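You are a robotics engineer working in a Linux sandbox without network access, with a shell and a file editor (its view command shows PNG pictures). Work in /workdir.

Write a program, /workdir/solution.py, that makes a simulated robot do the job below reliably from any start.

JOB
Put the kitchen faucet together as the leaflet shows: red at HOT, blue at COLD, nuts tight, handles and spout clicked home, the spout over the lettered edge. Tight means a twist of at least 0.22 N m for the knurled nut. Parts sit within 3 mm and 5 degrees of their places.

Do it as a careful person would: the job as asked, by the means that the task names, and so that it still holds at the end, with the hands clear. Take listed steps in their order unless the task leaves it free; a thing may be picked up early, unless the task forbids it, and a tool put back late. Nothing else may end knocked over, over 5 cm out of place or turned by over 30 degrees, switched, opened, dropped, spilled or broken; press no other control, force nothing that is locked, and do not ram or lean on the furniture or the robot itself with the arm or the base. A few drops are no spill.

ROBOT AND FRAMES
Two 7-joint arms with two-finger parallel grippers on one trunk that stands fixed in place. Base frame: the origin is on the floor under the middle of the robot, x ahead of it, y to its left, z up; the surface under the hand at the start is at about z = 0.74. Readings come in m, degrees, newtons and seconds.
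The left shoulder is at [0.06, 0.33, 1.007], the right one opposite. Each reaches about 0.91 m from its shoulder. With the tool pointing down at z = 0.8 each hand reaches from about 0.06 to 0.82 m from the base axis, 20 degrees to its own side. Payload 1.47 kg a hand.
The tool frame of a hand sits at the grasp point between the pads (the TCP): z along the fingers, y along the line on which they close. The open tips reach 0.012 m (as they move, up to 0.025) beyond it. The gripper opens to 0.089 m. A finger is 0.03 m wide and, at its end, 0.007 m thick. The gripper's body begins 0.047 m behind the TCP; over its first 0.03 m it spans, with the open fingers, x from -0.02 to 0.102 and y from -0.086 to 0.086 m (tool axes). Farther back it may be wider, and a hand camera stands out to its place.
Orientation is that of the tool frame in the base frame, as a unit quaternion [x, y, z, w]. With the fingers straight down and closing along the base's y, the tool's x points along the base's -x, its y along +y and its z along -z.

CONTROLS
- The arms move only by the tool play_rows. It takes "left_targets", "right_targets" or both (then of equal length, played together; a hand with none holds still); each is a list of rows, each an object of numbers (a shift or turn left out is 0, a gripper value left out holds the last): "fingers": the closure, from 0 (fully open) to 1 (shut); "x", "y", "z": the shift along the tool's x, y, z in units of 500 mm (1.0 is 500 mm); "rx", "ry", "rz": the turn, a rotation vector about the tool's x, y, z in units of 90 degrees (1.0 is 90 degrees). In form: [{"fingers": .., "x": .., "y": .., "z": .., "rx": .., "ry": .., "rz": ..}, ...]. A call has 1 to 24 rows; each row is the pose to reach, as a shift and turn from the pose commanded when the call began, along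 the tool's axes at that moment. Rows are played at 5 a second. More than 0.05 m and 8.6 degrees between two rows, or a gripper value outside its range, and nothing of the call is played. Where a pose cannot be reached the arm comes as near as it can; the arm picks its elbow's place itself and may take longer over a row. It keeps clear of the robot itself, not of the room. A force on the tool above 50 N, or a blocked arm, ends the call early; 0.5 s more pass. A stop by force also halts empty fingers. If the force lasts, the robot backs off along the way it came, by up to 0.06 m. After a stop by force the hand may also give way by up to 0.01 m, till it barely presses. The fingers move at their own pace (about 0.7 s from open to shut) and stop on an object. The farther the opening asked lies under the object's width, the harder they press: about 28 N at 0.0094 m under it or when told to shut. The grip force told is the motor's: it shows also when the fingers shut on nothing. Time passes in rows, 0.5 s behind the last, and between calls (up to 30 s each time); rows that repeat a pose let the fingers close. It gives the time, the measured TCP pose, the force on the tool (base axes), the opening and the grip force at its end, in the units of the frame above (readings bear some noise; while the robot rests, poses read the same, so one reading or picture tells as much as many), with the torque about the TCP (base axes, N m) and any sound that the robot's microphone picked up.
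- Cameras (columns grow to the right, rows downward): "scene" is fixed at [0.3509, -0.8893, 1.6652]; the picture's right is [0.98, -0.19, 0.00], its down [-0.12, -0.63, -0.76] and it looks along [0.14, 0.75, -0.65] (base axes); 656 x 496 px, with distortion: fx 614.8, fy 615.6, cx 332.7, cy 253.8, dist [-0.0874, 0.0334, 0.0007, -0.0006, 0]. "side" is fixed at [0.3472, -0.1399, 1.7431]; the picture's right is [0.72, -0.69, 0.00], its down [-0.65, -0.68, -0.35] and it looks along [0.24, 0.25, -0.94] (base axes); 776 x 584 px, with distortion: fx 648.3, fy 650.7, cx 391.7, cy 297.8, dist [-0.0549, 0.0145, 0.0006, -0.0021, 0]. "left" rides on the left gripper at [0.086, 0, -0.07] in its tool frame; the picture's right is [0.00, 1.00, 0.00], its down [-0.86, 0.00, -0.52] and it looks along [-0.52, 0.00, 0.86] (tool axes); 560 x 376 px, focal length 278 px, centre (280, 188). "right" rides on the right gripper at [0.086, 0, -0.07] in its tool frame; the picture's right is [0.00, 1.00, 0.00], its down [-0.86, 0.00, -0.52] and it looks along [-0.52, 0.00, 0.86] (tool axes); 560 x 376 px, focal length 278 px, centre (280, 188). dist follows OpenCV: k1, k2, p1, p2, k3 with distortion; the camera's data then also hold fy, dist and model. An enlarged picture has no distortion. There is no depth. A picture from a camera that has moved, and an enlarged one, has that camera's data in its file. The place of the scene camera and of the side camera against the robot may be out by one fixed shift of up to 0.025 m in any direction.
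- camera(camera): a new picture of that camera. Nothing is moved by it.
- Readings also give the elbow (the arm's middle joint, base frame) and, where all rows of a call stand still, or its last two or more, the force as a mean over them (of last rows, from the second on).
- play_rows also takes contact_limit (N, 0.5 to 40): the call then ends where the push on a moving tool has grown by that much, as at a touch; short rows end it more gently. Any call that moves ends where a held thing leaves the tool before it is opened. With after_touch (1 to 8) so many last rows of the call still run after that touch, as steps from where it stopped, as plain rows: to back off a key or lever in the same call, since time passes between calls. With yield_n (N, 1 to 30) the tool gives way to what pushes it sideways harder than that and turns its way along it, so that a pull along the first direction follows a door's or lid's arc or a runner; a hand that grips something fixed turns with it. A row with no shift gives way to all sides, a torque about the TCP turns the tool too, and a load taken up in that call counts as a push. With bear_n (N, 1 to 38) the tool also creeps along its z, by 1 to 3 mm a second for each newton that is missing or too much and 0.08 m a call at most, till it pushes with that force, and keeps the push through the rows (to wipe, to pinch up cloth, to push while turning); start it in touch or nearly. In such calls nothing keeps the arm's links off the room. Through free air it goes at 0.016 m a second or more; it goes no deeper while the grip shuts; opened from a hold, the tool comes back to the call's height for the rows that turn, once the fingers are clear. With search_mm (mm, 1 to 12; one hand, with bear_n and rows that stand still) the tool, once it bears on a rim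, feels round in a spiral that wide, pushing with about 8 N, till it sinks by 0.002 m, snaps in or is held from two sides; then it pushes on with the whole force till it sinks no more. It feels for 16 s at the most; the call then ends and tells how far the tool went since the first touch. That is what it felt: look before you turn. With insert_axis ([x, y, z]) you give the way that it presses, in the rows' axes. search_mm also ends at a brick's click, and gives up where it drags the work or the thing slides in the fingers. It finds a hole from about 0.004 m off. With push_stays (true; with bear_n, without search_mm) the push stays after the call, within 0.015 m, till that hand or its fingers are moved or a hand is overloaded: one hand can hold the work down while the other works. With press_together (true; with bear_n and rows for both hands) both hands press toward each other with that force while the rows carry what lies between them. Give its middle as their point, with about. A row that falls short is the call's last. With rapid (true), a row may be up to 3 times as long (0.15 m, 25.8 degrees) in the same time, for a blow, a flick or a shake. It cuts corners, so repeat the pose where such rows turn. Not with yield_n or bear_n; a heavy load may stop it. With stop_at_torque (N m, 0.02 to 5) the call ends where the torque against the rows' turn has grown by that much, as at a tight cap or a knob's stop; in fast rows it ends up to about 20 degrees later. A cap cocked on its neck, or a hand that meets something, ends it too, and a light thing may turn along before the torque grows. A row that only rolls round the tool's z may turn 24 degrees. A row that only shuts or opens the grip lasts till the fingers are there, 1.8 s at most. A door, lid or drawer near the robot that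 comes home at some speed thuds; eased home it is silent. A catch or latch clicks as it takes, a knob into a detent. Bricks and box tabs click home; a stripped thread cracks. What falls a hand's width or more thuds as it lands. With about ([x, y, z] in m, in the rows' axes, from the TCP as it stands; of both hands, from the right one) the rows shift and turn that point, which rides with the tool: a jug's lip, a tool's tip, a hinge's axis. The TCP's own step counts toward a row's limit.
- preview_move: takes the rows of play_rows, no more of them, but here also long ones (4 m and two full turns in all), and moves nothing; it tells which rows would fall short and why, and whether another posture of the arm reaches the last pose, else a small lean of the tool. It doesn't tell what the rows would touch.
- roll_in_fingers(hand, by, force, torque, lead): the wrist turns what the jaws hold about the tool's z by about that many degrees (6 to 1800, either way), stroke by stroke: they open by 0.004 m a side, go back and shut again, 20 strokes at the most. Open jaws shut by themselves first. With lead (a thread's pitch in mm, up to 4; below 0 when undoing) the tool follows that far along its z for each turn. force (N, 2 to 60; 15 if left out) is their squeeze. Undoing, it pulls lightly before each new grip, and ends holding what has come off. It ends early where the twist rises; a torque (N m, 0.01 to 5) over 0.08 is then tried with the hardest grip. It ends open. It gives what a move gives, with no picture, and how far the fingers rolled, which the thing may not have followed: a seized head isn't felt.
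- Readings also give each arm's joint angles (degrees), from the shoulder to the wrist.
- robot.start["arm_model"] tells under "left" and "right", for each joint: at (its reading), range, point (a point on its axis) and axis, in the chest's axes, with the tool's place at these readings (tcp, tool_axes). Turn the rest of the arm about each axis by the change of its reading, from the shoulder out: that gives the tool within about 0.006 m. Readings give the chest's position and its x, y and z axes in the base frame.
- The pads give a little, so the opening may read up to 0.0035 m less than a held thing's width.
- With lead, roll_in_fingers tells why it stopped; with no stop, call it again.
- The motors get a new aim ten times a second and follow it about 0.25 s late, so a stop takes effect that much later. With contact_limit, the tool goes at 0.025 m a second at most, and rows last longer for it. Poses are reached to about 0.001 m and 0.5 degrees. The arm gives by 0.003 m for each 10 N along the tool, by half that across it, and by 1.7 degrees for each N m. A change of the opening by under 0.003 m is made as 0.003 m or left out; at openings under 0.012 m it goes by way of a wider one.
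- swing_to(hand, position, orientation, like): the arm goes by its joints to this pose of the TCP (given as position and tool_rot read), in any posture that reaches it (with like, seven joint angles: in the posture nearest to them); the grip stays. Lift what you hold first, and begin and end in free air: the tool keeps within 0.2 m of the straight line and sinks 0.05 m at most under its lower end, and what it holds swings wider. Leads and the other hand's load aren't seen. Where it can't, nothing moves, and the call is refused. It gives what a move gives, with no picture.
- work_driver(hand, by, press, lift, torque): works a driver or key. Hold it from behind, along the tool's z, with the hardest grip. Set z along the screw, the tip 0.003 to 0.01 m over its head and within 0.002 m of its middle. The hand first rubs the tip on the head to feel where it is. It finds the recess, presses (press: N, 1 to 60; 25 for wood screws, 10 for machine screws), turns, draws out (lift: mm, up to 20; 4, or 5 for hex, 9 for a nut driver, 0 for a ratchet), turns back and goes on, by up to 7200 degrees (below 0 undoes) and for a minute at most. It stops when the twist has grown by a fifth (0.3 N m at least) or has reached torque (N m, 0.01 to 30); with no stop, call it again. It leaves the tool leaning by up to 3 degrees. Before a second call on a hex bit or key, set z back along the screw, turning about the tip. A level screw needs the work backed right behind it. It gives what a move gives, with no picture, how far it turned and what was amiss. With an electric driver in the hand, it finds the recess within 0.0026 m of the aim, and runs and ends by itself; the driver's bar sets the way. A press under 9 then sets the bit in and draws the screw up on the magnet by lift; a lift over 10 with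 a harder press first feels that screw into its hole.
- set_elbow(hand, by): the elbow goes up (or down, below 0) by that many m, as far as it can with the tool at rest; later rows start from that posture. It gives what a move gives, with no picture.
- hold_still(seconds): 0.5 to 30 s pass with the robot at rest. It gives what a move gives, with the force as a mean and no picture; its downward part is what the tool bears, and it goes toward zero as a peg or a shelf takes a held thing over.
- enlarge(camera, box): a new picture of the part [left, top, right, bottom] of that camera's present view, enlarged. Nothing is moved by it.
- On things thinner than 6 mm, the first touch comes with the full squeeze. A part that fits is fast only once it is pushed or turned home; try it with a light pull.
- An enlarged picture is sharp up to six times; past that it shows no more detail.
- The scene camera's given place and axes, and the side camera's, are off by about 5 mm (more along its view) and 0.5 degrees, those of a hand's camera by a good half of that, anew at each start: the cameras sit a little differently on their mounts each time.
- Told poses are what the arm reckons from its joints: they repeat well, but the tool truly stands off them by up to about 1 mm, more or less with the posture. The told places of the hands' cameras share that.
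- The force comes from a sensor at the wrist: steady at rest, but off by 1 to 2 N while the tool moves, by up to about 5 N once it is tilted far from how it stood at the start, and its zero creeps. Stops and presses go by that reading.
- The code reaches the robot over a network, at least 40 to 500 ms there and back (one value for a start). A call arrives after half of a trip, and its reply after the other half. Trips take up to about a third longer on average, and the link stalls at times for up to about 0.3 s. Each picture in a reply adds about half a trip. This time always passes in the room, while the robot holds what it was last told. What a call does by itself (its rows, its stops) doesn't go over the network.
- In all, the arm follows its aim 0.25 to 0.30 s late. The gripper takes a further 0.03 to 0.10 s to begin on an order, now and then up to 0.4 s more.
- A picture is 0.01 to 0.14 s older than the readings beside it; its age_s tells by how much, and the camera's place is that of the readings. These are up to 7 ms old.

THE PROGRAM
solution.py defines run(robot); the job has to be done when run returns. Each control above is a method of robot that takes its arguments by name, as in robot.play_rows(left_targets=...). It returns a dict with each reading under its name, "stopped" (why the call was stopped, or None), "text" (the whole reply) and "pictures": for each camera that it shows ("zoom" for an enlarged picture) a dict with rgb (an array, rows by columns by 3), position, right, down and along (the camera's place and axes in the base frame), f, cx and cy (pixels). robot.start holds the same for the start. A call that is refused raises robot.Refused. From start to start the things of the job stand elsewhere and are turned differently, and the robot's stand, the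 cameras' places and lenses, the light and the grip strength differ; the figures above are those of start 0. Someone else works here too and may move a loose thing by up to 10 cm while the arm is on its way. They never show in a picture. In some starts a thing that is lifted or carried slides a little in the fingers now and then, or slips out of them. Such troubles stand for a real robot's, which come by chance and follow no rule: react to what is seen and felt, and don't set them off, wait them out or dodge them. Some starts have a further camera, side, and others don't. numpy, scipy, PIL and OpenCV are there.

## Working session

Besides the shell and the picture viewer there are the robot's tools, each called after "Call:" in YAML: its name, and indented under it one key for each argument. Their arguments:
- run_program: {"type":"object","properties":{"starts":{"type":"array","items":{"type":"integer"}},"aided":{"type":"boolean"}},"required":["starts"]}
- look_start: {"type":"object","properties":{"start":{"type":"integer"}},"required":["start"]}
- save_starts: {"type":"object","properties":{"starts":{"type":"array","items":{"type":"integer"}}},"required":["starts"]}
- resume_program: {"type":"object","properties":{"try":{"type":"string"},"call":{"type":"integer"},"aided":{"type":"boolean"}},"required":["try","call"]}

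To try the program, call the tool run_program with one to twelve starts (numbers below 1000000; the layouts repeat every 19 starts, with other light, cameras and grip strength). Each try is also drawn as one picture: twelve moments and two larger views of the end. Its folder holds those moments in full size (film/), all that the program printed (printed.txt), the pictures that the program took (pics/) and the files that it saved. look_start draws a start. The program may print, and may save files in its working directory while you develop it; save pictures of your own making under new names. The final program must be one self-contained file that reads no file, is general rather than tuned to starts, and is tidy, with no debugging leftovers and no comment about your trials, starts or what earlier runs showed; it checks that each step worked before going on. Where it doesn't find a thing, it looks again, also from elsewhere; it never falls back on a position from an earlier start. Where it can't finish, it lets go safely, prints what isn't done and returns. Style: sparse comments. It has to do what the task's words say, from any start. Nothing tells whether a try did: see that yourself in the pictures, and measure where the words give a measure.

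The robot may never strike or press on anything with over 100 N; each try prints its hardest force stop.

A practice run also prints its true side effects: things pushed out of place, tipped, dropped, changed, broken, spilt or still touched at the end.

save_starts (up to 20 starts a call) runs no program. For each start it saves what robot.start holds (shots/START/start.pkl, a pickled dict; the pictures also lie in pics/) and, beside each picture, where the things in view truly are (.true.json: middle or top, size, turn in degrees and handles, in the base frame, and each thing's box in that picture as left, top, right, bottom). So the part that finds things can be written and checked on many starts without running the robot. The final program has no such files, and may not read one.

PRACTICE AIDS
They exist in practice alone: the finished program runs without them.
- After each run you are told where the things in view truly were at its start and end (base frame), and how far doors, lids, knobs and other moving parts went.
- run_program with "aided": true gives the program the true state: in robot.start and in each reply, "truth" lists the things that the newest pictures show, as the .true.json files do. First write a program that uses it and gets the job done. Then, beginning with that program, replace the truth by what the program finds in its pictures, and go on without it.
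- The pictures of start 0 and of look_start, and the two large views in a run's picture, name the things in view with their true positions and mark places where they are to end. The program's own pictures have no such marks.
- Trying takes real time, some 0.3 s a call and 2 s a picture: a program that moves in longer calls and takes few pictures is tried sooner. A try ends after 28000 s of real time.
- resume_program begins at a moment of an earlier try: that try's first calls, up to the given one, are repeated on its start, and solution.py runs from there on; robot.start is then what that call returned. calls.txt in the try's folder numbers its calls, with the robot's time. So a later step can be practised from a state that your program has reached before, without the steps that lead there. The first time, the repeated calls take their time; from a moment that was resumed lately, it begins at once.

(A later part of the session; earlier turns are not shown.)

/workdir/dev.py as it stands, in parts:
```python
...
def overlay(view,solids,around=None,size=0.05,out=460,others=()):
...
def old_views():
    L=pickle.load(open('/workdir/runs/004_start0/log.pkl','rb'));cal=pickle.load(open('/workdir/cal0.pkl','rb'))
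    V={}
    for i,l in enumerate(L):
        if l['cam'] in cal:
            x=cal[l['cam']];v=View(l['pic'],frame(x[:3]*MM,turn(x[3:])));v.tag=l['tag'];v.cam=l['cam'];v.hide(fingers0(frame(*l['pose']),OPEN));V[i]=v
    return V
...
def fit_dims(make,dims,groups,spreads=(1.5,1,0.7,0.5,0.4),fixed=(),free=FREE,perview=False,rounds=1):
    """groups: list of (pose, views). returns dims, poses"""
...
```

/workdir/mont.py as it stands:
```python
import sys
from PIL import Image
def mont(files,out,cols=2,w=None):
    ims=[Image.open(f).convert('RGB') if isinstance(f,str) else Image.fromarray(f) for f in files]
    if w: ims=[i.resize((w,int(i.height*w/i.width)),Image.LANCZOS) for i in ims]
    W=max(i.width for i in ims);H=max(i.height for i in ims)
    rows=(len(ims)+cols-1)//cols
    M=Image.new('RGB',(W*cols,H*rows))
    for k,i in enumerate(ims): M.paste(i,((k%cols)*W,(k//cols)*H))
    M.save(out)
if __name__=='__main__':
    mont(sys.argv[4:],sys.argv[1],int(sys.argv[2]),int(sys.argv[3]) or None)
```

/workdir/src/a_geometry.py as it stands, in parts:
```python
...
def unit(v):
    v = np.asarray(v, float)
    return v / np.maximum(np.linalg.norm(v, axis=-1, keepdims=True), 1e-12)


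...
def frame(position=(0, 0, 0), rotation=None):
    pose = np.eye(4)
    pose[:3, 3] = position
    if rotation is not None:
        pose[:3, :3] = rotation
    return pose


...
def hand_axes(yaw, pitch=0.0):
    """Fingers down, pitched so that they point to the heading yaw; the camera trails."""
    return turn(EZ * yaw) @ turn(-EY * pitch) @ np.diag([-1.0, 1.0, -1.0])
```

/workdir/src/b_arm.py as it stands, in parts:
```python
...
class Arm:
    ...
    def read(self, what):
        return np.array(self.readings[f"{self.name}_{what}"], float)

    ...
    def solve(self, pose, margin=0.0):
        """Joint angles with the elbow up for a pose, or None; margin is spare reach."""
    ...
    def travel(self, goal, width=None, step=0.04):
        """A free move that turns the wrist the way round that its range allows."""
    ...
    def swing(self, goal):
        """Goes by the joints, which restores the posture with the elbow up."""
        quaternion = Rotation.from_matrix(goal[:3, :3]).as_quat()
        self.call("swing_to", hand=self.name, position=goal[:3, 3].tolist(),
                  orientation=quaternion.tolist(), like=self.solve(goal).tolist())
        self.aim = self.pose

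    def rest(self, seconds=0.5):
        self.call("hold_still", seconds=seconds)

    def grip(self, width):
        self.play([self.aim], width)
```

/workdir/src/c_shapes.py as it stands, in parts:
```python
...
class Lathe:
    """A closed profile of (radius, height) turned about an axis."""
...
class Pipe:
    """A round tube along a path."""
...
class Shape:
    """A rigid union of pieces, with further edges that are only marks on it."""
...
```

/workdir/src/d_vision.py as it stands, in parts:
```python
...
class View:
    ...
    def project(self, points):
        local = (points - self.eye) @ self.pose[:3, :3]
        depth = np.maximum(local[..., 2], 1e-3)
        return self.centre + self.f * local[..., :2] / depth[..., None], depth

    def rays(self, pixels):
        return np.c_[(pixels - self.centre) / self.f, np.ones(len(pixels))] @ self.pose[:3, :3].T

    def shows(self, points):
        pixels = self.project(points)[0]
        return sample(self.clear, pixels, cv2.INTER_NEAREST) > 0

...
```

```bash
cd /workdir && cat src/c_shapes.py src/d_vision.py dev.py solution.py
```

```text
# ---------------------------------------------------------------- shapes
# A piece has a signed distance and edge samples: point, tangent and, for the outline of a
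# round surface, its signed radius. Pieces are given in millimetres.

def line_edges(a, b, radius=0.0, step=2.5 * MM):
    a, b = np.asarray(a, float), np.asarray(b, float)
    count = int(np.clip(np.linalg.norm(b - a) / step, 2, 30))
    points = a + (np.arange(count)[:, None] + 0.5) / count * (b - a)
    return np.vstack([np.hstack([points, np.tile([*unit(b - a), r], (count, 1))])
                      for r in ({radius, -radius})])


def circle_edges(radius, height):
    count = int(np.clip(radius * 2.5 / MM, 14, 40))
    angles = np.arange(count) * 2 * np.pi / count
    cos, sin, zero = np.cos(angles), np.sin(angles), np.zeros(count)
    return np.stack([radius * cos, radius * sin, zero + height, -sin, cos, zero, zero], axis=1)


def place_edges(pose, edges):
    return np.hstack([carry(pose, edges[:, :3]), edges[:, 3:6] @ pose[:3, :3].T, edges[:, 6:]])


def segment_distance(points, starts, ends):
    offset, along = points[:, None] - starts, ends - starts
    share = np.clip(np.einsum("nmi,mi->nm", offset, along) / (along ** 2).sum(1), 0, 1)
    offset -= share[..., None] * along
    return np.sqrt(np.einsum("nmi,nmi->nm", offset, offset).min(1))


class Lathe:
    """A closed profile of (radius, height) turned about an axis."""

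    def __init__(self, profile, at=(0, 0, 0), axis=EZ, bands=()):
        self.profile = np.array(profile, float) * MM
        self.next = np.roll(self.profile, -1, axis=0)
        self.pose = frame(np.array(at) * MM, aligning(EZ, axis))
        edges = [circle_edges(r, z) for r, z in [*self.profile, *(np.array(bands) * MM)] if r > 0]
        edges += [line_edges(EZ * z0, EZ * z1, r0) for (r0, z0), (r1, z1) in zip(self.profile, self.next)
                  if r0 == r1 > 0 and z1 - z0 > 3 * MM]
        self.edges = place_edges(self.pose, np.vstack(edges))

    def distance(self, points):
        local = carry(inverse(self.pose), points)
        flat = np.stack([np.hypot(local[:, 0], local[:, 1]), local[:, 2]], axis=1)
        skin = (self.profile[:, 0] > 0) | (self.next[:, 0] > 0)
        (r0, z0), (r1, z1) = self.profile[skin].T, self.next[skin].T
        r, z = flat[:, :1], flat[:, 1:]
        crossings = ((z0 > z) != (z1 > z)) & (r < r0 + (z - z0) * (r1 - r0) / (z1 - z0 + 1e-12))
        sign = 1 - 2 * (crossings.sum(1) % 2)
        return sign * segment_distance(flat, self.profile[skin], self.next[skin])


class Block:
    """A box between two corners; its upper edges may be rounded."""

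    def __init__(self, low, high, rounding=0.0):
        low, high = np.array(low) * MM, np.array(high) * MM
        self.middle, self.half, self.rounding = (low + high) / 2, abs(high - low) / 2, rounding * MM
        signs = np.array([[-1, -1], [1, -1], [1, 1], [-1, 1], [-1, -1]])
        top = self.middle + (self.half - self.rounding) * np.c_[signs, np.ones(5)]
        foot = self.middle + self.half * np.c_[signs, -np.ones(5)]
        self.corners = np.vstack([top[:4], foot[:4]])
        self.edges = np.vstack([line_edges(top[i], top[i + 1], self.rounding) for i in range(4)]
                               + [line_edges(foot[i], foot[i + 1]) for i in range(4)])

    def distance(self, points):
        beyond = abs(points - self.middle) - self.half + self.rounding
        return np.linalg.norm(np.maximum(beyond, 0), axis=1) + np.minimum(beyond.max(1), 0) - self.rounding


class Pipe:
    """A round tube along a path."""

    def __init__(self, path, radius):
        self.path, self.radius = np.array(path, float) * MM, radius * MM
        self.edges = np.vstack([line_edges(a, b, self.radius, 4 * MM)
                                for a, b in zip(self.path, self.path[1:])])

    def distance(self, points):
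        return segment_distance(points, self.path[:-1], self.path[1:]) - self.radius


class Shape:
    """A rigid union of pieces, with further edges that are only marks on it."""

    def __init__(self, pieces, marks=()):
        self.pieces = pieces
        edges = np.vstack([piece.edges for piece in pieces] + list(marks))
        reach = abs(edges[:, 6:]) * np.sqrt(1 - np.minimum(edges[:, 3:6] ** 2, 1))
        self.low, self.high = (edges[:, :3] - reach).min(0), (edges[:, :3] + reach).max(0)
        self.middle = (self.low + self.high) / 2
        self.edges = edges[(edges[:, 6] != 0) | (self.distance(edges[:, :3]) > -0.4 * MM)]

    def distance(self, points, within=0.02):
        """Signed distance; beyond `within` it is only a lower bound."""
        result = np.linalg.norm(np.maximum(abs(points - self.middle) - (self.high - self.low) / 2, 0), axis=1)
        near = result <= within
        if near.any():
            result[near] = np.min([piece.distance(points[near]) for piece in self.pieces], axis=0)
        return result


def outline(corners):
    corners = np.array(corners, float) * MM
    return np.vstack([line_edges(a, b) for a, b in zip(corners, np.roll(corners, -1, axis=0))])


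def hole_edges(radius, at):
    return place_edges(frame(np.array(at) * MM), circle_edges(radius * MM, 0))


# The body's frame: on the table under the middle post, x away from the lettering, y toward HOT.
SPAN, SLAB_TOP, POST_TOP = 101.6, 46, 86
POST = [(10.5, 56), (15.3, 56), (15.3, 84.5), (13.8, 86), (11.8, 86), (10.5, 84.7)]
LABELS = [[(-59, y - 27.5, SLAB_TOP), (-35, y - 27.5, SLAB_TOP), (-35, y + 27.5, SLAB_TOP), (-59, y + 27.5, SLAB_TOP)]
          for y in (SPAN, -SPAN)]
BODY = Shape([Block((-62, -160, 20), (53, 160, SLAB_TOP), 1), Block((-18, -119, SLAB_TOP), (18, 119, 56), 1.5)]
             + [Lathe(POST, (0, y, 0)) for y in (SPAN, 0, -SPAN)], map(outline, LABELS))
PLATE = Shape([Block((-27, -130, 0), (27, 130, 16), 3)], [hole_edges(16, (0, y, 16)) for y in (SPAN, 0, -SPAN)])
CARTRIDGE = Shape([Lathe([(0, 0), (9, 0), (10, 1), (10, 28), (14, 28), (14, 30.5), (5, 30.5), (5, 55), (3.8, 56), (0, 56)],
                         bands=[(10, 4), (10, 7)])])
NUT = Shape([Lathe([(16, 0), (21, 0), (21, 18), (19.2, 20), (6.3, 20), (6.3, 16), (16, 16)])])
COLLAR = Shape([Lathe([(16.2, 0), (20.4, 0), (20.4, 22.5), (19.4, 23.5), (16.2, 23.5)])])
SPOKE = [(0, 9), (5, 9), (5, 26.5), (3.5, 28), (0, 28)]
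HANDLE = Shape([Lathe([(5.3, 0), (15, 0), (15, 12), (11, 16), (11, 30.5), (9.5, 32.5), (8.3, 32.5), (8.3, 34), (0, 34), (0, 20), (5.3, 20)])]
               + [Lathe(SPOKE, (0, 0, 25), axis) for axis in (EX, EY, -EX, -EY)])
# The spout's frame: at the end of its plug, z up the shank, the outlet toward -x.
TUBE, BEND, BEND_HEIGHT = 9, 50, 136
NECK = [(0, 0, 40)] + [(BEND * (np.cos(a) - 1), 0, BEND_HEIGHT + BEND * np.sin(a)) for a in np.linspace(0, np.pi, 13)]
SPOUT = Shape([Lathe([(0, 0), (9, 0), (10, 1), (10, 25), (19.5, 25), (19.5, 30), (12, 34), (9, 34), (9, 42), (0, 42)]),
               Pipe(NECK, TUBE),
               Lathe([(0, 0), (10.5, 0), (10.5, 14), (0, 14)], (-2 * BEND, 0, BEND_HEIGHT), -EZ)])


# ---------------------------------------------------------------- pictures

class View:
    """A picture with its camera; `shade` lists polygons in space that hide a part of it."""

    def __init__(self, picture, mount=np.eye(4)):
        self.rgb, self.f = picture["rgb"], float(picture["f"])
        self.centre = np.array([picture["cx"], picture["cy"]]) - 0.5
        axes = np.stack([picture["right"], picture["down"], picture["along"]], axis=1)
        self.told = frame(picture["position"], Rotation.from_matrix(axes).as_matrix())
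        self.clear = np.ones(self.rgb.shape[:2], np.uint8)
        self.levels = {}
        self.set_mount(mount)

    def set_mount(self, mount):
        self.pose = self.told @ mount
        self.eye = self.pose[:3, 3]

    def project(self, points):
        local = (points - self.eye) @ self.pose[:3, :3]
        depth = np.maximum(local[..., 2], 1e-3)
        return self.centre + self.f * local[..., :2] / depth[..., None], depth

    def rays(self, pixels):
        return np.c_[(pixels - self.centre) / self.f, np.ones(len(pixels))] @ self.pose[:3, :3].T

    def shows(self, points):
        pixels = self.project(points)[0]
        return sample(self.clear, pixels, cv2.INTER_NEAREST) > 0

    def hide(self, hulls):
        self.clear[:] = 0
        self.clear[3:-3, 3:-3] = 1
        for corners in hulls:
            pixels = np.clip(self.project(corners)[0], -2e4, 2e4).astype(np.int32)
            cv2.fillConvexPoly(self.clear, cv2.convexHull(pixels), 0)

    def level(self, k):
        """The picture, halved k times, and its two gradients."""
        if k not in self.levels:
            image = cv2.pyrDown(self.level(k - 1)[0]) if k else self.rgb.astype(np.float32)
            soft = cv2.GaussianBlur(image, (0, 0), 0.8 if k == 0 else 0.4)
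            self.levels[k] = (image, cv2.Scharr(soft, -1, 1, 0, scale=1 / 32), cv2.Scharr(soft, -1, 0, 1, scale=1 / 32))
        return self.levels[k]

    def contour(self, edges):
        return edges[:, :3] + edges[:, 6:] * unit(np.cross(edges[:, 3:6], self.eye - edges[:, :3]))


def sample(image, pixels, how=cv2.INTER_LINEAR):
    grid = np.clip(pixels, -1e4, 1e4).astype(np.float32).reshape(-1, 2)
    count = len(grid)
    grid = np.vstack([grid, np.zeros((512 - count % 512, 2), np.float32)]).reshape(-1, 512, 2)
    values = cv2.remap(image, grid, None, how)
    return values.reshape(-1, *image.shape[2:])[:count].reshape(pixels.shape[:-1] + image.shape[2:])


def distance_to(solids, points, within=0.02):
    result = np.full(len(points), 1.0)
    for shape, pose in solids:
        result = np.minimum(result, shape.distance(carry(inverse(pose), points), within))
    return result


SIGHT_STEPS = np.r_[0.8, 1.6, 2.6, 4, 6, 8.5, 11.5, np.arange(15, 90, 5.0)] * MM


def in_sight(view, points, solids):
    seen = view.shows(points)
    steps = points[seen, None] + SIGHT_STEPS[:, None] * unit(view.eye - points[seen])[:, None]
    depth = distance_to(solids, steps.reshape(-1, 3), 0).reshape(-1, len(SIGHT_STEPS))
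    seen[seen] = depth.min(1) > -0.25 * MM
    return seen


def edge_candidates(view, edges, spread):
    """For each sample: the picture's edges across it, as offsets in metres and weights."""
    points = view.contour(edges)
    pixels, depth = view.project(points)
    along = unit(view.project(points + 1e-4 * edges[:, 3:6])[0] - pixels)
    normals = np.stack([-along[:, 1], along[:, 0]], axis=1)
    scale = view.f / depth
    k = int(np.clip(np.floor(np.log2(spread * np.median(scale) / 1.6)), 0, 3))
    reach = int(np.ceil(3 * spread * np.median(scale) / 2 ** k)) + 1
    steps = np.arange(-reach, reach + 1.0)
    spots = pixels[:, None] / 2 ** k + steps[:, None] * normals[:, None]
    gx, gy = (sample(g, spots) for g in view.level(k)[1:])
    across = ((gx * normals[:, :1, None] + gy * normals[:, 1:, None]) ** 2).mean(2)
    askew = ((gx * along[:, :1, None] + gy * along[:, 1:, None]) ** 2).mean(2)
    strength = np.sqrt(across)
    before, here, after = strength[:, :-2], strength[:, 1:-1], strength[:, 2:]
    peak = (here >= before) & (here > after)
    shift = np.where(peak, 0.5 * (before - after) / np.minimum(before - 2 * here + after, -1e-6), 0)
    clean = np.maximum(across - 5 * askew, 0)[:, 1:-1]
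    weights = peak * clean / (across[:, 1:-1] + 2.5 ** 2)
    return pixels, normals / scale[:, None], (steps[1:-1] + shift) * 2 ** k / scale[:, None], weights


def fit_edges(build, size, views, solids, spreads):
    """Moves the edges build(x) onto those of the pictures; returns x, the support and the count."""
    x, support, count = np.zeros(size), 0.0, 0
    for spread in np.array(spreads) * MM:
        edges, hiding = build(x), solids(x)
        nudged = [build(x + step) for step in np.eye(size) * 0.1]
        found = []
        for view in views:
            seen = in_sight(view, view.contour(edges), hiding)
            seen &= np.linalg.norm(np.cross(edges[:, 3:6], unit(view.eye - edges[:, :3])), axis=1) > 0.25
            if seen.sum() < 8:
                continue
            pixels, normals, offsets, weights = edge_candidates(view, edges[seen], spread)
            slopes = [((view.project(view.contour(e[seen]))[0] - pixels) * normals).sum(1) / 0.1 for e in nudged]
            order = np.argsort(-weights * np.exp(-0.1 * (offsets / spread) ** 2), axis=1)[:, :3]
            found.append((np.reshape(slopes, (size, len(pixels))).T, np.take_along_axis(offsets, order, 1),
                          np.take_along_axis(weights, order, 1)))
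        if not found:
            return x, 0.0, 0
        slopes, offsets, weights = (np.vstack(part) for part in zip(*found))
        step = np.zeros(size)
        for _ in range(8):
            share = weights * np.exp(-0.5 * ((offsets - (slopes @ step)[:, None]) / spread) ** 2)
            trust = share.sum(1) + 1e-9
            target = (share * offsets).sum(1) / trust
            weighted = slopes.T * (trust / (trust + 0.3))
            step = np.linalg.solve(weighted @ slopes + np.eye(size) * (0.3 * MM) ** 2, weighted @ target)
        x, support, count = x + step, float(share.max(1).mean()), len(share)
    return x, support, count


FLAT, LEVEL, ROUND, FREE = (0, 1), (0, 1, 2, 5), (0, 1, 2, 3, 4), (0, 1, 2, 3, 4, 5)


def fit(shape, pose, views, free=FREE, spreads=(2, 1.2, 0.7, 0.5), others=()):
    """Fits a shape's pose; `free` picks from its own three shifts and three turns."""
    def moved(x):
        change = np.zeros(6)
        change[list(free)] = x
        rotation = turn(change[3:])
        return pose @ frame(change[:3] * MM + shape.middle - rotation @ shape.middle, rotation)

    x, support, count = fit_edges(lambda x: place_edges(moved(x), shape.edges), len(free), views,
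                                  lambda x: [(shape, moved(x)), *others], spreads)
    return moved(x), support, count


def camera_mount(views):
    """How the hand camera truly sits, from features that several views share."""
    sift = cv2.SIFT_create(2500, contrastThreshold=0.02)
    features = []
    for view in views:
        points, marks = sift.detectAndCompute(cv2.cvtColor(view.rgb, cv2.COLOR_RGB2GRAY), view.clear)
        pixels = np.array([point.pt for point in points]) - 0.25
        features.append((np.c_[(pixels - view.centre) / view.f, np.ones(len(pixels))], marks))
    pairs = [(i, j, features[i][0][best.queryIdx], features[j][0][best.trainIdx])
             for i in range(len(views)) for j in range(i)
             for best, second in cv2.BFMatcher().knnMatch(features[i][1], features[j][1], k=2)
             if best.distance < 0.78 * second.distance]
    if len(pairs) < 40:
        raise Trouble("too few features to calibrate a hand camera")
    first, second, rays_a, rays_b = map(np.array, zip(*pairs))
    told = np.array([view.told for view in views])

    def meet(x):
        poses = told @ frame(x[:3] * MM, turn(x[3:]))
        a = np.einsum("nij,nj->ni", poses[first, :3, :3], rays_a)
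        b = np.einsum("nij,nj->ni", poses[second, :3, :3], rays_b)
        base, normal = poses[second, :3, 3] - poses[first, :3, 3], np.cross(a, b)
        square = (normal ** 2).sum(1)
        s, t = ((np.cross(base, ray) * normal).sum(1) / square for ray in (b, a))
        miss = (base * normal).sum(1) / np.sqrt(square) / np.hypot(s, t) * views[0].f
        return miss, poses[first, :3, 3] + a * s[:, None], np.minimum(s, t)

    x = np.zeros(6)
    miss, points, depth = meet(x)
    good = (abs(miss) < 25) & (depth > 0.1) & (depth < 0.7) & (points[:, 2] > TABLE - 0.05)
    for scale in (4, 1.2, 0.4):
        x = least_squares(lambda x: np.r_[meet(x)[0][good], x * [0.05, 0.05, 0.05, 0.5, 0.5, 0.5]], x,
                          loss="cauchy", f_scale=scale).x
    miss, points, _ = meet(x)
    return frame(x[:3] * MM, turn(x[3:])), points[good & (abs(miss) < 1)]


import glob,pickle,time,json,sys
for f in sorted(glob.glob('/workdir/src/*.py')): exec(compile(open(f).read(),f,'exec'))
from mont import mont
np.set_printoptions(precision=4,suppress=True,linewidth=160)
def overlay(view,solids,around=None,size=0.05,out=460,others=()):
    if around is None: im=view.rgb.copy(); k=1;o=np.zeros(2)
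    else:
        uv,d=view.project(np.array(around)); h=size*view.f/d; k=out/2/h; o=uv-h
        im=cv2.warpAffine(view.rgb,np.array([[k,0,-k*o[0]],[0,k,-k*o[1]]]),(out,out),flags=cv2.INTER_CUBIC)
    for sh,pose in solids:
        e=place_edges(pose,sh.edges);P=view.contour(e);s=in_sight(view,P,list(solids)+list(others))
        for u in (view.project(P[s])[0]-o)*k: cv2.circle(im,tuple(np.round(u*16).astype(int)),16,(0,255,0),-1,cv2.LINE_AA,4)
    return im
def fingers0(pose,w):
    return [carry(pose,Block((-18,s*(w/2/MM-2),-45),(18,s*(w/2/MM+22),tip_reach(w)/MM+2)).corners) for s in(1,-1)]
def old_views():
    L=pickle.load(open('/workdir/runs/004_start0/log.pkl','rb'));cal=pickle.load(open('/workdir/cal0.pkl','rb'))
    V={}
    for i,l in enumerate(L):
        if l['cam'] in cal:
            x=cal[l['cam']];v=View(l['pic'],frame(x[:3]*MM,turn(x[3:])));v.tag=l['tag'];v.cam=l['cam'];v.hide(fingers0(frame(*l['pose']),OPEN));V[i]=v
    return V
def load(s):
    f=glob.glob(f'/workdir/runs/00[567]_start{s}/log.pkl')[0]
    D=pickle.load(open(f,'rb'));V=[]
    for l in D['log']:
        v=View(l['pic']);v.cam=l['cam'];v.hand=l['pose'];v.hide(fingers0(l['pose'],OPEN));V.append(v)
    return V,D['start']
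import copy
def fit_dims(make,dims,groups,spreads=(1.5,1,0.7,0.5,0.4),fixed=(),free=FREE,perview=False,rounds=1):
    """groups: list of (pose, views). returns dims, poses"""
    dims={k:v+1e-3*np.sin(i+1) for i,(k,v) in enumerate(dims.items())}
    keys=[k for k in dims if k not in fixed]
    poses=[g[0] for g in groups]
    for sp in list(spreads)+[spreads[-1]]*rounds:
        sh=make(**dims); E0=sh.edges
        dE=[]
        for k in keys:
            e=make(**{**dims,k:dims[k]+1e-5}).edges; dE.append((e-E0)/1e-5)
        dE=np.array(dE); W=[]
        for i,(p0,vs) in enumerate(groups):
            poses[i],s,n=fit(sh,poses[i],vs,free,(sp,))
            for v in vs:
                pv=fit(sh,poses[i],[v],(0,1,2),(max(sp,0.8),sp))[0] if perview else poses[i]
                if gap(pv,poses[i])[0]>0.003: pv=poses[i]
                w=copy.copy(v); w.pose=inverse(pv)@v.pose; w.eye=w.pose[:3,3]; W.append(w)
        def build(x):
            T=frame(x[len(keys):]*MM)
            return place_edges(T,E0+np.tensordot(x[:len(keys)],dE,1))
        x,s,n=fit_edges(build,len(keys)+3,W,lambda x:[(sh,np.eye(4))],(sp,))
        for k,d in zip(keys,x): dims[k]+=d
        poses=[p@frame(x[len(keys):]*MM) for p in poses]
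    print({k:round(float(v),2) for k,v in dims.items()},round(s,3),n)
    return make(**dims),poses
for f in('a_geometry','b_arm'): exec(open(f'/workdir/src/{f}.py').read())
import pickle,json
def mosaic(robot,h,k=2):
    W,H=560,376
    img=np.zeros((H*k,W*k,3),np.uint8)
    for j in range(k):
        for i in range(k):
            p=robot.enlarge(camera=h,box=[i*W/k,j*H/k,(i+1)*W/k,(j+1)*H/k])['pictures']['zoom']
            img[j*H:(j+1)*H,i*W:(i+1)*W]=p['rgb']
            if i==j==0: first=dict(p)
    first['rgb']=img
    return first
def run(robot):
    R=dict(robot.start); arms={n:Arm(robot,R,n) for n in SIDES}
    T={t['name']:t for t in robot.start['truth']}
    pl=T['deck plate']['centre']
    c=np.array([pl[0]+0.115,0.5*pl[1]+0.25*(R['left_position'][1]+R['right_position'][1]),0.74])
    log=[]
    park={n:frame([0.27,a.side*0.45,1.05],hand_axes(a.side*40)) for n,a in arms.items()}
    arms['left'].swing(park['left'])
    for n in('right','left'):
        a=arms[n];s=a.side
        for dx,dy,h,yaw,pitch in[(-0.2,0.12,0.35,0,-10),(-0.06,0.03,0.35,90,-15),(0.03,0.16,0.34,180,-18),(-0.05,0.34,0.32,270,3)]:
            A=hand_axes(s*yaw,pitch); g=frame(c+[dx,s*dy,h]-A@[0.086,0,-0.07],A)
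            while a.solve(g,0.005) is None: g=shifted(g,unit(a.shoulder-g[:3,3])*[0.01,0.01,0])
            if yaw==0: a.swing(g)
            else: a.travel(g)
            a.rest(); a.aim=a.pose
            log.append(dict(cam=n,pic=mosaic(robot,n),pose=a.pose,width=a.width))
        a.travel(frame([0.3,s*0.45,1.05],hand_axes(s*180)))
    pickle.dump(dict(log=log,start=robot.start),open('log.pkl','wb'))
```

View /workdir/start0/pics/000_side.png

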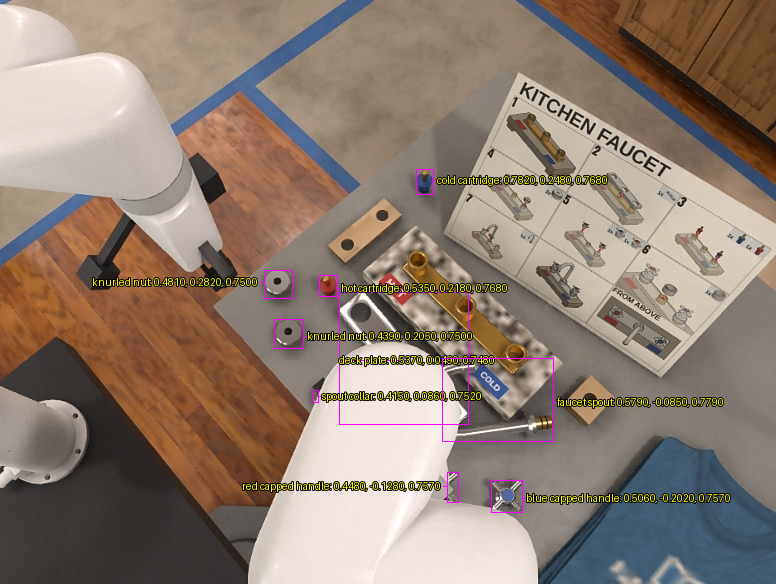

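```bash
cd /workdir && ls v | head -100; ls runs; cat mont.py; cat t3.py; cat shots/0/pics/000_side.true.json | head -60
```

```text
a.png
b.png
c.png
002_start0
003_start0
004_start0
005_start0
005_start1
005_start2
006_start10
006_start3
006_start4
006_start5
006_start6
006_start7
006_start8
006_start9
007_start11
007_start12
007_start13
007_start14
007_start15
007_start16
007_start17
007_start18
import sys
from PIL import Image
def mont(files,out,cols=2,w=None):
    ims=[Image.open(f).convert('RGB') if isinstance(f,str) else Image.fromarray(f) for f in files]
    if w: ims=[i.resize((w,int(i.height*w/i.width)),Image.LANCZOS) for i in ims]
    W=max(i.width for i in ims);H=max(i.height for i in ims)
    rows=(len(ims)+cols-1)//cols
    M=Image.new('RGB',(W*cols,H*rows))
    for k,i in enumerate(ims): M.paste(i,((k%cols)*W,(k//cols)*H))
    M.save(out)
if __name__=='__main__':
    mont(sys.argv[4:],sys.argv[1],int(sys.argv[2]),int(sys.argv[3]) or None)
from dev import *
M=pickle.load(open('mounts.pkl','rb'))
def fedges(d):
    px,zp,zt,y1,y2=d
    L=[((-px,44.35,-15),(-px,44.35,9)),((-10,44.35,zp),(9,44.35,zp)),((16,46.5,zt),(16,49.8,zt)),((16,y1,-2),(16,y1,10)),((16,y2,-23),(16,y2,-6))]
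    return np.vstack([line_edges(np.array(a)*[1,s,1]*MM,np.array(b)*[1,s,1]*MM,0,0.5*MM+1e-7) for a,b in L for s in(1,-1)])
NOM=frame([0.086,0,-0.07],np.stack([[0,1,0],[-np.cos(np.radians(31)),0,-np.sin(np.radians(31))],[-np.sin(np.radians(31)),0,np.cos(np.radians(31))]],1))
if __name__=='__main__':
  G={};rel={'left':[],'right':[]}
  for s in range(19):
    V,st=load(s)
    for h in SIDES:
        vs=[v for v in V if v.cam==h]
        for v in vs: v.hide([]); rel[h].append(inverse(v.hand)@v.told); v.rgb=v.rgb
        G[s,h]=vs
  for h in rel: print(h,np.mean([r[:3,3] for r in rel[h]],0),turn_of(inverse(NOM)@np.mean(rel[h],0)))
  d=np.array([14.5,13.5,12,51,52.5])
  out={k:np.zeros(6) for k in G}
  mount=lambda x:frame(x[:3]*MM,turn(x[3:]))
  for it in range(4):
    E=fedges(d);S=[];W=[]
    for (s,h),vs in G.items():
        ws=[]
        for v in vs:
            w=copy.copy(v);w.levels={};w.pose=np.eye(4);w.eye=np.zeros(3);ws.append(w)
        x0=out[s,h] if it else np.r_[M[s,h][:3,3]/MM,turn_of(M[s,h])]
        x,su,n=fit_edges(lambda x:place_edges(inverse(NOM@mount(x0+x)),E),6,ws,lambda x:[],(2,1.2,0.7,0.4,0.2,0.1) if it<2 else(0.7,0.3,0.15,0.1))
        out[s,h]=x0+x;S.append(su)
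        for w in ws[:2]: w.levels={};w.pose=NOM@mount(out[s,h]);w.eye=w.pose[:3,3];W.append(w)
    X=np.array(list(out.values()));B=np.array([np.r_[m[:3,3]/MM,turn_of(m)] for m in M.values()])
    print(np.round(S,2));print('mean',X.mean(0),'std',X.std(0),'\ndiff',np.median(X-B,0),(X-B).std(0))
    corr=inverse(mount(np.median(X-B,0)))
    for w in W: w.pose=w.pose@corr;w.eye=w.pose[:3,3]
    for k in out: out[k]=out[k]-np.median(X-B,0)
    x,su,n=fit_edges(lambda x:fedges(d+x),5,W,lambda x:[],(0.7,0.4,0.2,0.1));d=d+x;print(d,su)
    del W
  pickle.dump((d,out),open('fing.pkl','wb'))
{"time_s": 0.0, "things": [{"name": "deck plate", "centre": [0.537, 0.049, 0.748], "size": [0.26, 0.054, 0.016], "yaw": -94.0, "tilt": 0, "foot_top_z": [0.74, 0.756], "box": [339, 292, 468, 424]}, {"name": "hot cartridge", "centre": [0.535, 0.218, 0.768], "size": [0.028, 0.028, 0.056], "yaw": -162.0, "tilt": 0, "foot_top_z": [0.74, 0.796], "box": [319, 275, 337, 296]}, {"name": "cold cartridge", "centre": [0.782, 0.248, 0.768], "size": [0.028, 0.028, 0.056], "yaw": -164.0, "tilt": 0, "foot_top_z": [0.74, 0.796], "box": [416, 169, 433, 194]}, {"name": "spout collar", "centre": [0.415, 0.086, 0.752], "size": [0.041, 0.041, 0.024], "yaw": 124.0, "tilt": 0, "foot_top_z": [0.74, 0.763], "box": [313, 390, 318, 402]}, {"name": "knurled nut", "centre": [0.481, 0.282, 0.75], "size": [0.042, 0.042, 0.02], "yaw": -178.0, "tilt": 0, "foot_top_z": [0.74, 0.76], "box": [264, 270, 292, 298]}, {"name": "red capped handle", "centre": [0.448, -0.128, 0.757], "size": [0.056, 0.056, 0.034], "yaw": -95.0, "tilt": 0, "foot_top_z": [0.74, 0.774], "box": [447, 472, 458, 502]}, {"name": "knurled nut", "centre": [0.439, 0.205, 0.75], "size": [0.042, 0.042, 0.02], "yaw": -66.0, "tilt": 0, "foot_top_z": [0.74, 0.76], "box":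 [274, 319, 303, 348]}, {"name": "blue capped handle", "centre": [0.506, -0.202, 0.757], "size": [0.056, 0.056, 0.034], "yaw": 180.0, "tilt": 0, "foot_top_z": [0.74, 0.774], "box": [491, 480, 522, 512]}, {"name": "faucet spout", "centre": [0.579, -0.085, 0.779], "size": [0.039, 0.13, 0.195], "yaw": 58.0, "tilt": 88, "foot_top_z": [0.733, 0.825], "box": [442, 358, 553, 441]}]}
```

```bash
cd /workdir && cat > t4.py <<'E'
from dev import *
V=old_views()
big=[0,11,19,26,32,39,46,52,58,66,73,82,89,97,104]
c=np.array([0.59,-0.10,0.775])
ims=[]
for i in big:
    v=V[i]
    uv,d=v.project(c)
    print(i,v.cam,v.rgb.shape,v.eye,uv,d)
    if v.shows(c[None])[0]: ims.append(overlay(v,[],c,0.13,500))
mont(ims[:6],'v/a.png',3)
print(sorted(set((v.tag) for v in V.values()),key=str))
E
python t4.py
```

```text
0 right (752, 1120, 3) [ 0.5131 -0.0414  1.1018] [459.4987 403.3937] 0.33498277965125817
11 right (752, 1120, 3) [ 0.4289 -0.0303  1.0359] [437.1654 381.9533] 0.30711406304306094
19 right (752, 1120, 3) [0.5248 0.0761 1.0485] [502.5119 453.3552] 0.32683527144950203
26 right (752, 1120, 3) [0.6593 0.0749 1.0608] [607.0712 493.969 ] 0.3334678395726411
32 right (752, 1120, 3) [ 0.6713 -0.0329  1.0694] [655.2607 389.3434] 0.30804402610802506
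39 right (752, 1120, 3) [ 0.6473 -0.1946  1.022 ] [564.4715 355.9811] 0.2704178749269151
46 right (752, 1120, 3) [ 0.5202 -0.246   0.9948] [526.6137 377.741 ] 0.2724336508734561
52 right (752, 1120, 3) [ 0.4878 -0.3354  0.8848] [528.9397 382.6571] 0.2786667718834831
58 left (752, 1120, 3) [0.5577 0.1708 1.0863] [ 71.3322 358.7395] 0.3109413514745889
66 left (752, 1120, 3) [0.4048 0.1488 0.9809] [ 60.8361 387.6485] 0.27706688406841673
73 left (752, 1120, 3) [0.5588 0.0266 1.0224] [ 330.1218 -278.6751] 0.17501214706681423
82 left (752, 1120, 3) [0.6631 0.0818 1.0337] [1024.6949   -2.1184] 0.2207635318812192
89 left (752, 1120, 3) [0.6402 0.2198 1.0325] [915.241 613.225] 0.3278425968499558
97 left (752, 1120, 3) [0.5395 0.2682 1.0105] [494.2867 653.9912] 0.3912662530981756
104 left (752, 1120, 3) [0.5083 0.4093 0.888 ] [499.855  492.6209] 0.5139150243168643
['', 'blue capped handle', 'cold cartridge', 'hot cartridge', 'knurled nut', 'post', 'red capped handle', 'spout collar', 'v']
```

View /workdir/v/a.png

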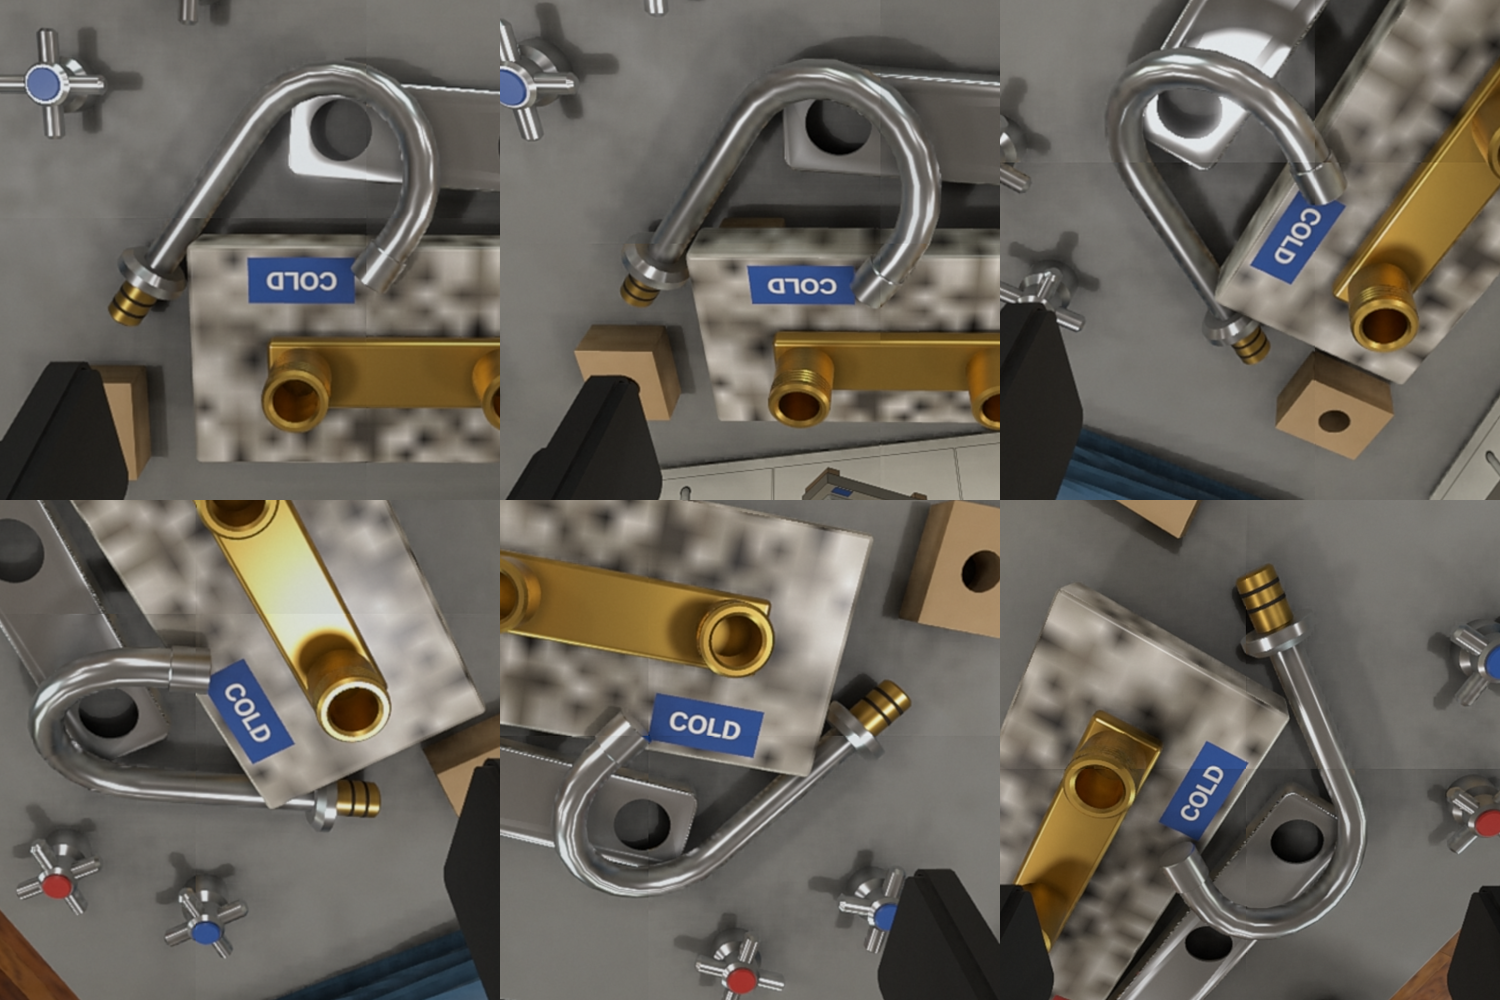

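```bash
cd /workdir && cat > t4.py <<'E'
from dev import *
V=old_views()
big=[0,11,19,26,32,39,46,52,58,66,89,97]
c=np.array([0.59,-0.10,0.775])
def tri(obs):
    A=np.zeros((3,3));b=np.zeros(3)
    for i,(x,y) in obs.items():
        v=V[i];uv,d=v.project(c);h=0.13*v.f/d;p=uv-h+np.array([x,y])*2*h/500
        r=unit(v.rays(p[None])[0]);P=np.eye(3)-np.outer(r,r);A+=P;b+=P@v.eye
    return np.linalg.solve(A,b)
plug=tri({0:(120,320),11:(135,297),19:(262,355),32:(400,192),39:(255,72)})
outl=tri({0:(372,282),11:(370,297),19:(328,195),32:(135,222),39:(178,350)})
sh=tri({0:(255,122),11:(245,122),19:(132,160),32:(215,352),39:(347,290)})
print(plug,outl,sh)
z=unit(sh-plug);x=-(outl-plug);print(x@z);x=x-z*(x@z);print(np.linalg.norm(x));x=unit(x)
P=frame(plug,np.stack([x,np.cross(z,x),z],1))
def make(pr,pl,fr,f1,f2,r2,tube,bend,bh,orad,ol,drop):
    neck=[(0,0,f2+1)]+[(bend*(np.cos(a)-1),0,bh+bend*np.sin(a)) for a in np.linspace(0,np.pi,13)]
    return Shape([Lathe([(0,0),(pr-1,0),(pr,1),(pr,pl),(fr,pl),(fr,f1),(r2,f2),(0,f2)]),Pipe(neck,tube),
       Lathe([(0,0),(orad,0),(orad,ol),(0,ol)],(-2*bend,0,bh-drop),-EZ)])
d=dict(pr=10,pl=25,fr=19.5,f1=30,f2=35,r2=12,tube=9,bend=50,bh=136,orad=10.5,ol=21,drop=0)
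vs=[V[i] for i in big]
S=make(**d)
P,s,n=fit(S,P,vs,FREE,(5,3,2,1.2));print(s,n)
try:
    S,(P,)=fit_dims(make,d,[(P,vs)],spreads=(3,2,1.5,1,0.7,0.5))
except Exception as e: print(e)
pickle.dump(P,open('spout0.pkl','wb'));print(P)
mont([overlay(V[i],[(S,P)],c,0.115,700) for i in (0,39,32,52)],'v/a.png',2)
E
python t4.py
```

```text
[ 0.6326 -0.1745  0.76  ] [ 0.6003 -0.0385  0.7993] [ 0.5224 -0.0977  0.7566]
-0.10324591286128501
0.10210889494745379
0.35928793279835375 2922
{'pr': 9.8, 'pl': 27.77, 'fr': 18.78, 'f1': 27.79, 'f2': 37.76, 'r2': 15.05, 'tube': 4.7, 'bend': 49.25, 'bh': 135.93, 'orad': 7.64, 'ol': 18.06, 'drop': 8.97} 0.349 2903
[[-0.5602 -0.2014 -0.8035  0.6318]
 [-0.7264 -0.3469  0.5934 -0.1751]
 [-0.3983  0.916   0.048   0.7571]
 [ 0.      0.      0.      1.    ]]
```

```bash
cd /workdir && cat >> t4.py <<'E'
def make(pr,pl,fr,f1,f2,r2,tube,bend,bh,orad,ol,o0):
    neck=[(0,0,f2+1)]+[(bend*(np.cos(a)-1),0,bh+bend*np.sin(a)) for a in np.linspace(0,np.pi,13)]+[(-2*bend,0,o0+ol)]
    return Shape([Lathe([(0,0),(pr-1,0),(pr,1),(pr,pl),(fr,pl),(fr,f1),(r2,f2),(0,f2)]),Pipe(neck,tube),
       Lathe([(0,0),(orad,0),(orad,ol),(0,ol)],(-2*bend,0,o0),EZ)])
d=dict(pr=10,pl=27,fr=19.5,f1=32,f2=37,r2=12,tube=9,bend=50,bh=136,orad=10.5,ol=18,o0=103)
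S=make(**d)
P=frame(plug,np.stack([x,np.cross(z,x),z],1))
P,s,n=fit(S,P,vs,FREE,(2,1.2,0.7,0.5));print(s,n,P)
mont([overlay(V[i],[(S,P)],c,0.115,700) for i in (0,39,32,52)],'v/a.png',2)
pickle.dump(P,open('spout0.pkl','wb'))
E
python t4.py | tail -5
```

```text
 [ 0.      0.      0.      1.    ]]
0.25129922228459384 2966 [[-0.5353 -0.2226 -0.8148  0.6315]
 [-0.7512 -0.3156  0.5798 -0.1745]
 [-0.3862  0.9224  0.0017  0.7579]
 [ 0.      0.      0.      1.    ]]
```

View /workdir/v/a.png

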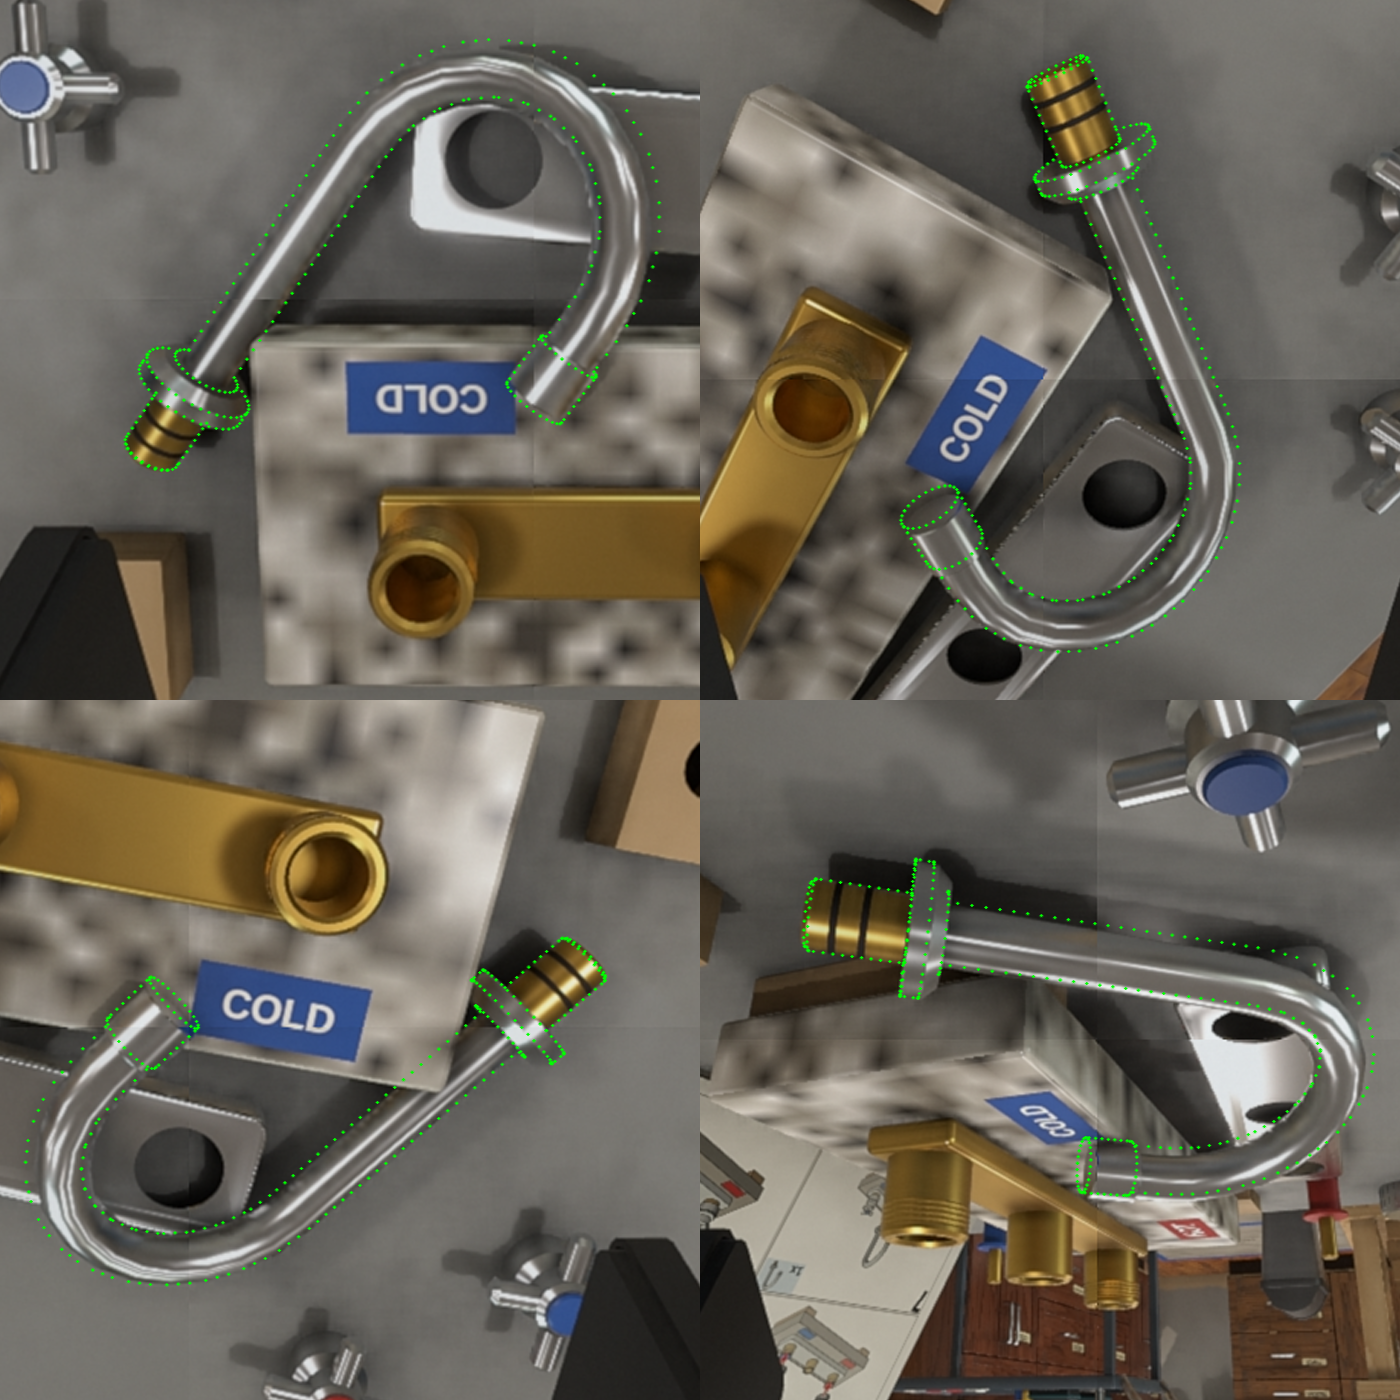

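```bash
cd /workdir && cp solution.py survey_collect.py && cat > solution.py <<'E'
import glob,pickle
for f in sorted(glob.glob('/workdir/src/*.py'))+['/workdir/exp.py']: exec(compile(open(f).read(),f,'exec'))
E
cat > exp.py <<'E'
def mosaic(robot,h,k=2):
    W,H=560,376
    img=np.zeros((H*k,W*k,3),np.uint8)
    for j in range(k):
        for i in range(k):
            p=robot.enlarge(camera=h,box=[i*W/k,j*H/k,(i+1)*W/k,(j+1)*H/k])['pictures']['zoom']
            img[j*H:(j+1)*H,i*W:(i+1)*W]=p['rgb']
            if i==j==0: first=dict(p)
    first['rgb']=img
    return first
def run(robot):
    R=dict(robot.start); L,Rr=[Arm(robot,R,n) for n in SIDES]
    L.swing(frame([0.5,0.33,1.0],hand_axes(0)))
    g=frame([0.5,-0.12,1.0],hand_axes(90,115))
    print(Rr.solve(g))
    Rr.swing(g); Rr.rest(); Rr.aim=Rr.pose
    log=[]
    for yaw,w in[(0,OPEN),(90,OPEN),(90,0.042),(90,0.02),(180,0.02),(270,0.042)]:
        L.travel(frame([0.5,0.33,1.0],hand_axes(yaw)),w); L.grip(w); L.rest(); L.aim=L.pose
        log.append(dict(pic=mosaic(robot,'right'),pose=L.pose,w=L.width))
    pickle.dump(log,open('log.pkl','wb'))
E
```

```text
(no output)
```

Call:
run_program:
  starts: [0]

```text
start 0: the program crashed; ended at 0 s after 0 calls; force stops 0; side effects: none; picture: runs/008_start0/film.png
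truly, at the start (base frame, m): deck plate middle [0.537, 0.049, 0.748], turned -94.0 degrees; hot cartridge middle [0.535, 0.218, 0.768], turned -162.0 degrees; cold cartridge middle [0.782, 0.248, 0.768], turned -164.0 degrees; spout collar middle [0.415, 0.086, 0.752], turned 124.0 degrees; knurled nut middle [0.481, 0.282, 0.75], turned -178.0 degrees; red capped handle middle [0.448, -0.128, 0.757], turned -95.0 degrees; knurled nut middle [0.439, 0.205, 0.75], turned -66.0 degrees; blue capped handle middle [0.506, -0.202, 0.757], turned 180.0 degrees; faucet spout middle [0.579, -0.085, 0.779], turned 58.0 degrees
truly, at the end (base frame, m): deck plate middle [0.537, 0.049, 0.748], turned -94.0 degrees; hot cartridge middle [0.535, 0.218, 0.768], turned -162.0 degrees; cold cartridge middle [0.782, 0.248, 0.768], turned -164.0 degrees; spout collar middle [0.415, 0.086, 0.752], turned 124.0 degrees; knurled nut middle [0.481, 0.282, 0.75], turned -178.0 degrees; red capped handle middle [0.448, -0.128, 0.757], turned -95.0 degrees; knurled nut middle [0.439, 0.205, 0.75], turned -66.0 degrees; blue capped handle middle [0.506, -0.202, 0.757], turned 180.0 degrees; faucet spout middle [0.579, -0.085, 0.779], turned 58.0 degrees
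Traceback (most recent call last):
  File "/workdir/exp.py", line 13, in run
    L.swing(frame([0.5,0.33,1.0],hand_axes(0)))
    ~~~~~~~^^^^^^^^^^^^^^^^^^^^^^^^^^^^^^^^^^^^
  File "/workdir/src/b_arm.py", line 134, in swing
    orientation=quaternion.tolist(), like=self.solve(goal).tolist())
                                          ^^^^^^^^^^^^^^^^^^^^^^^
AttributeError: 'NoneType' object has no attribute 'tolist'
```

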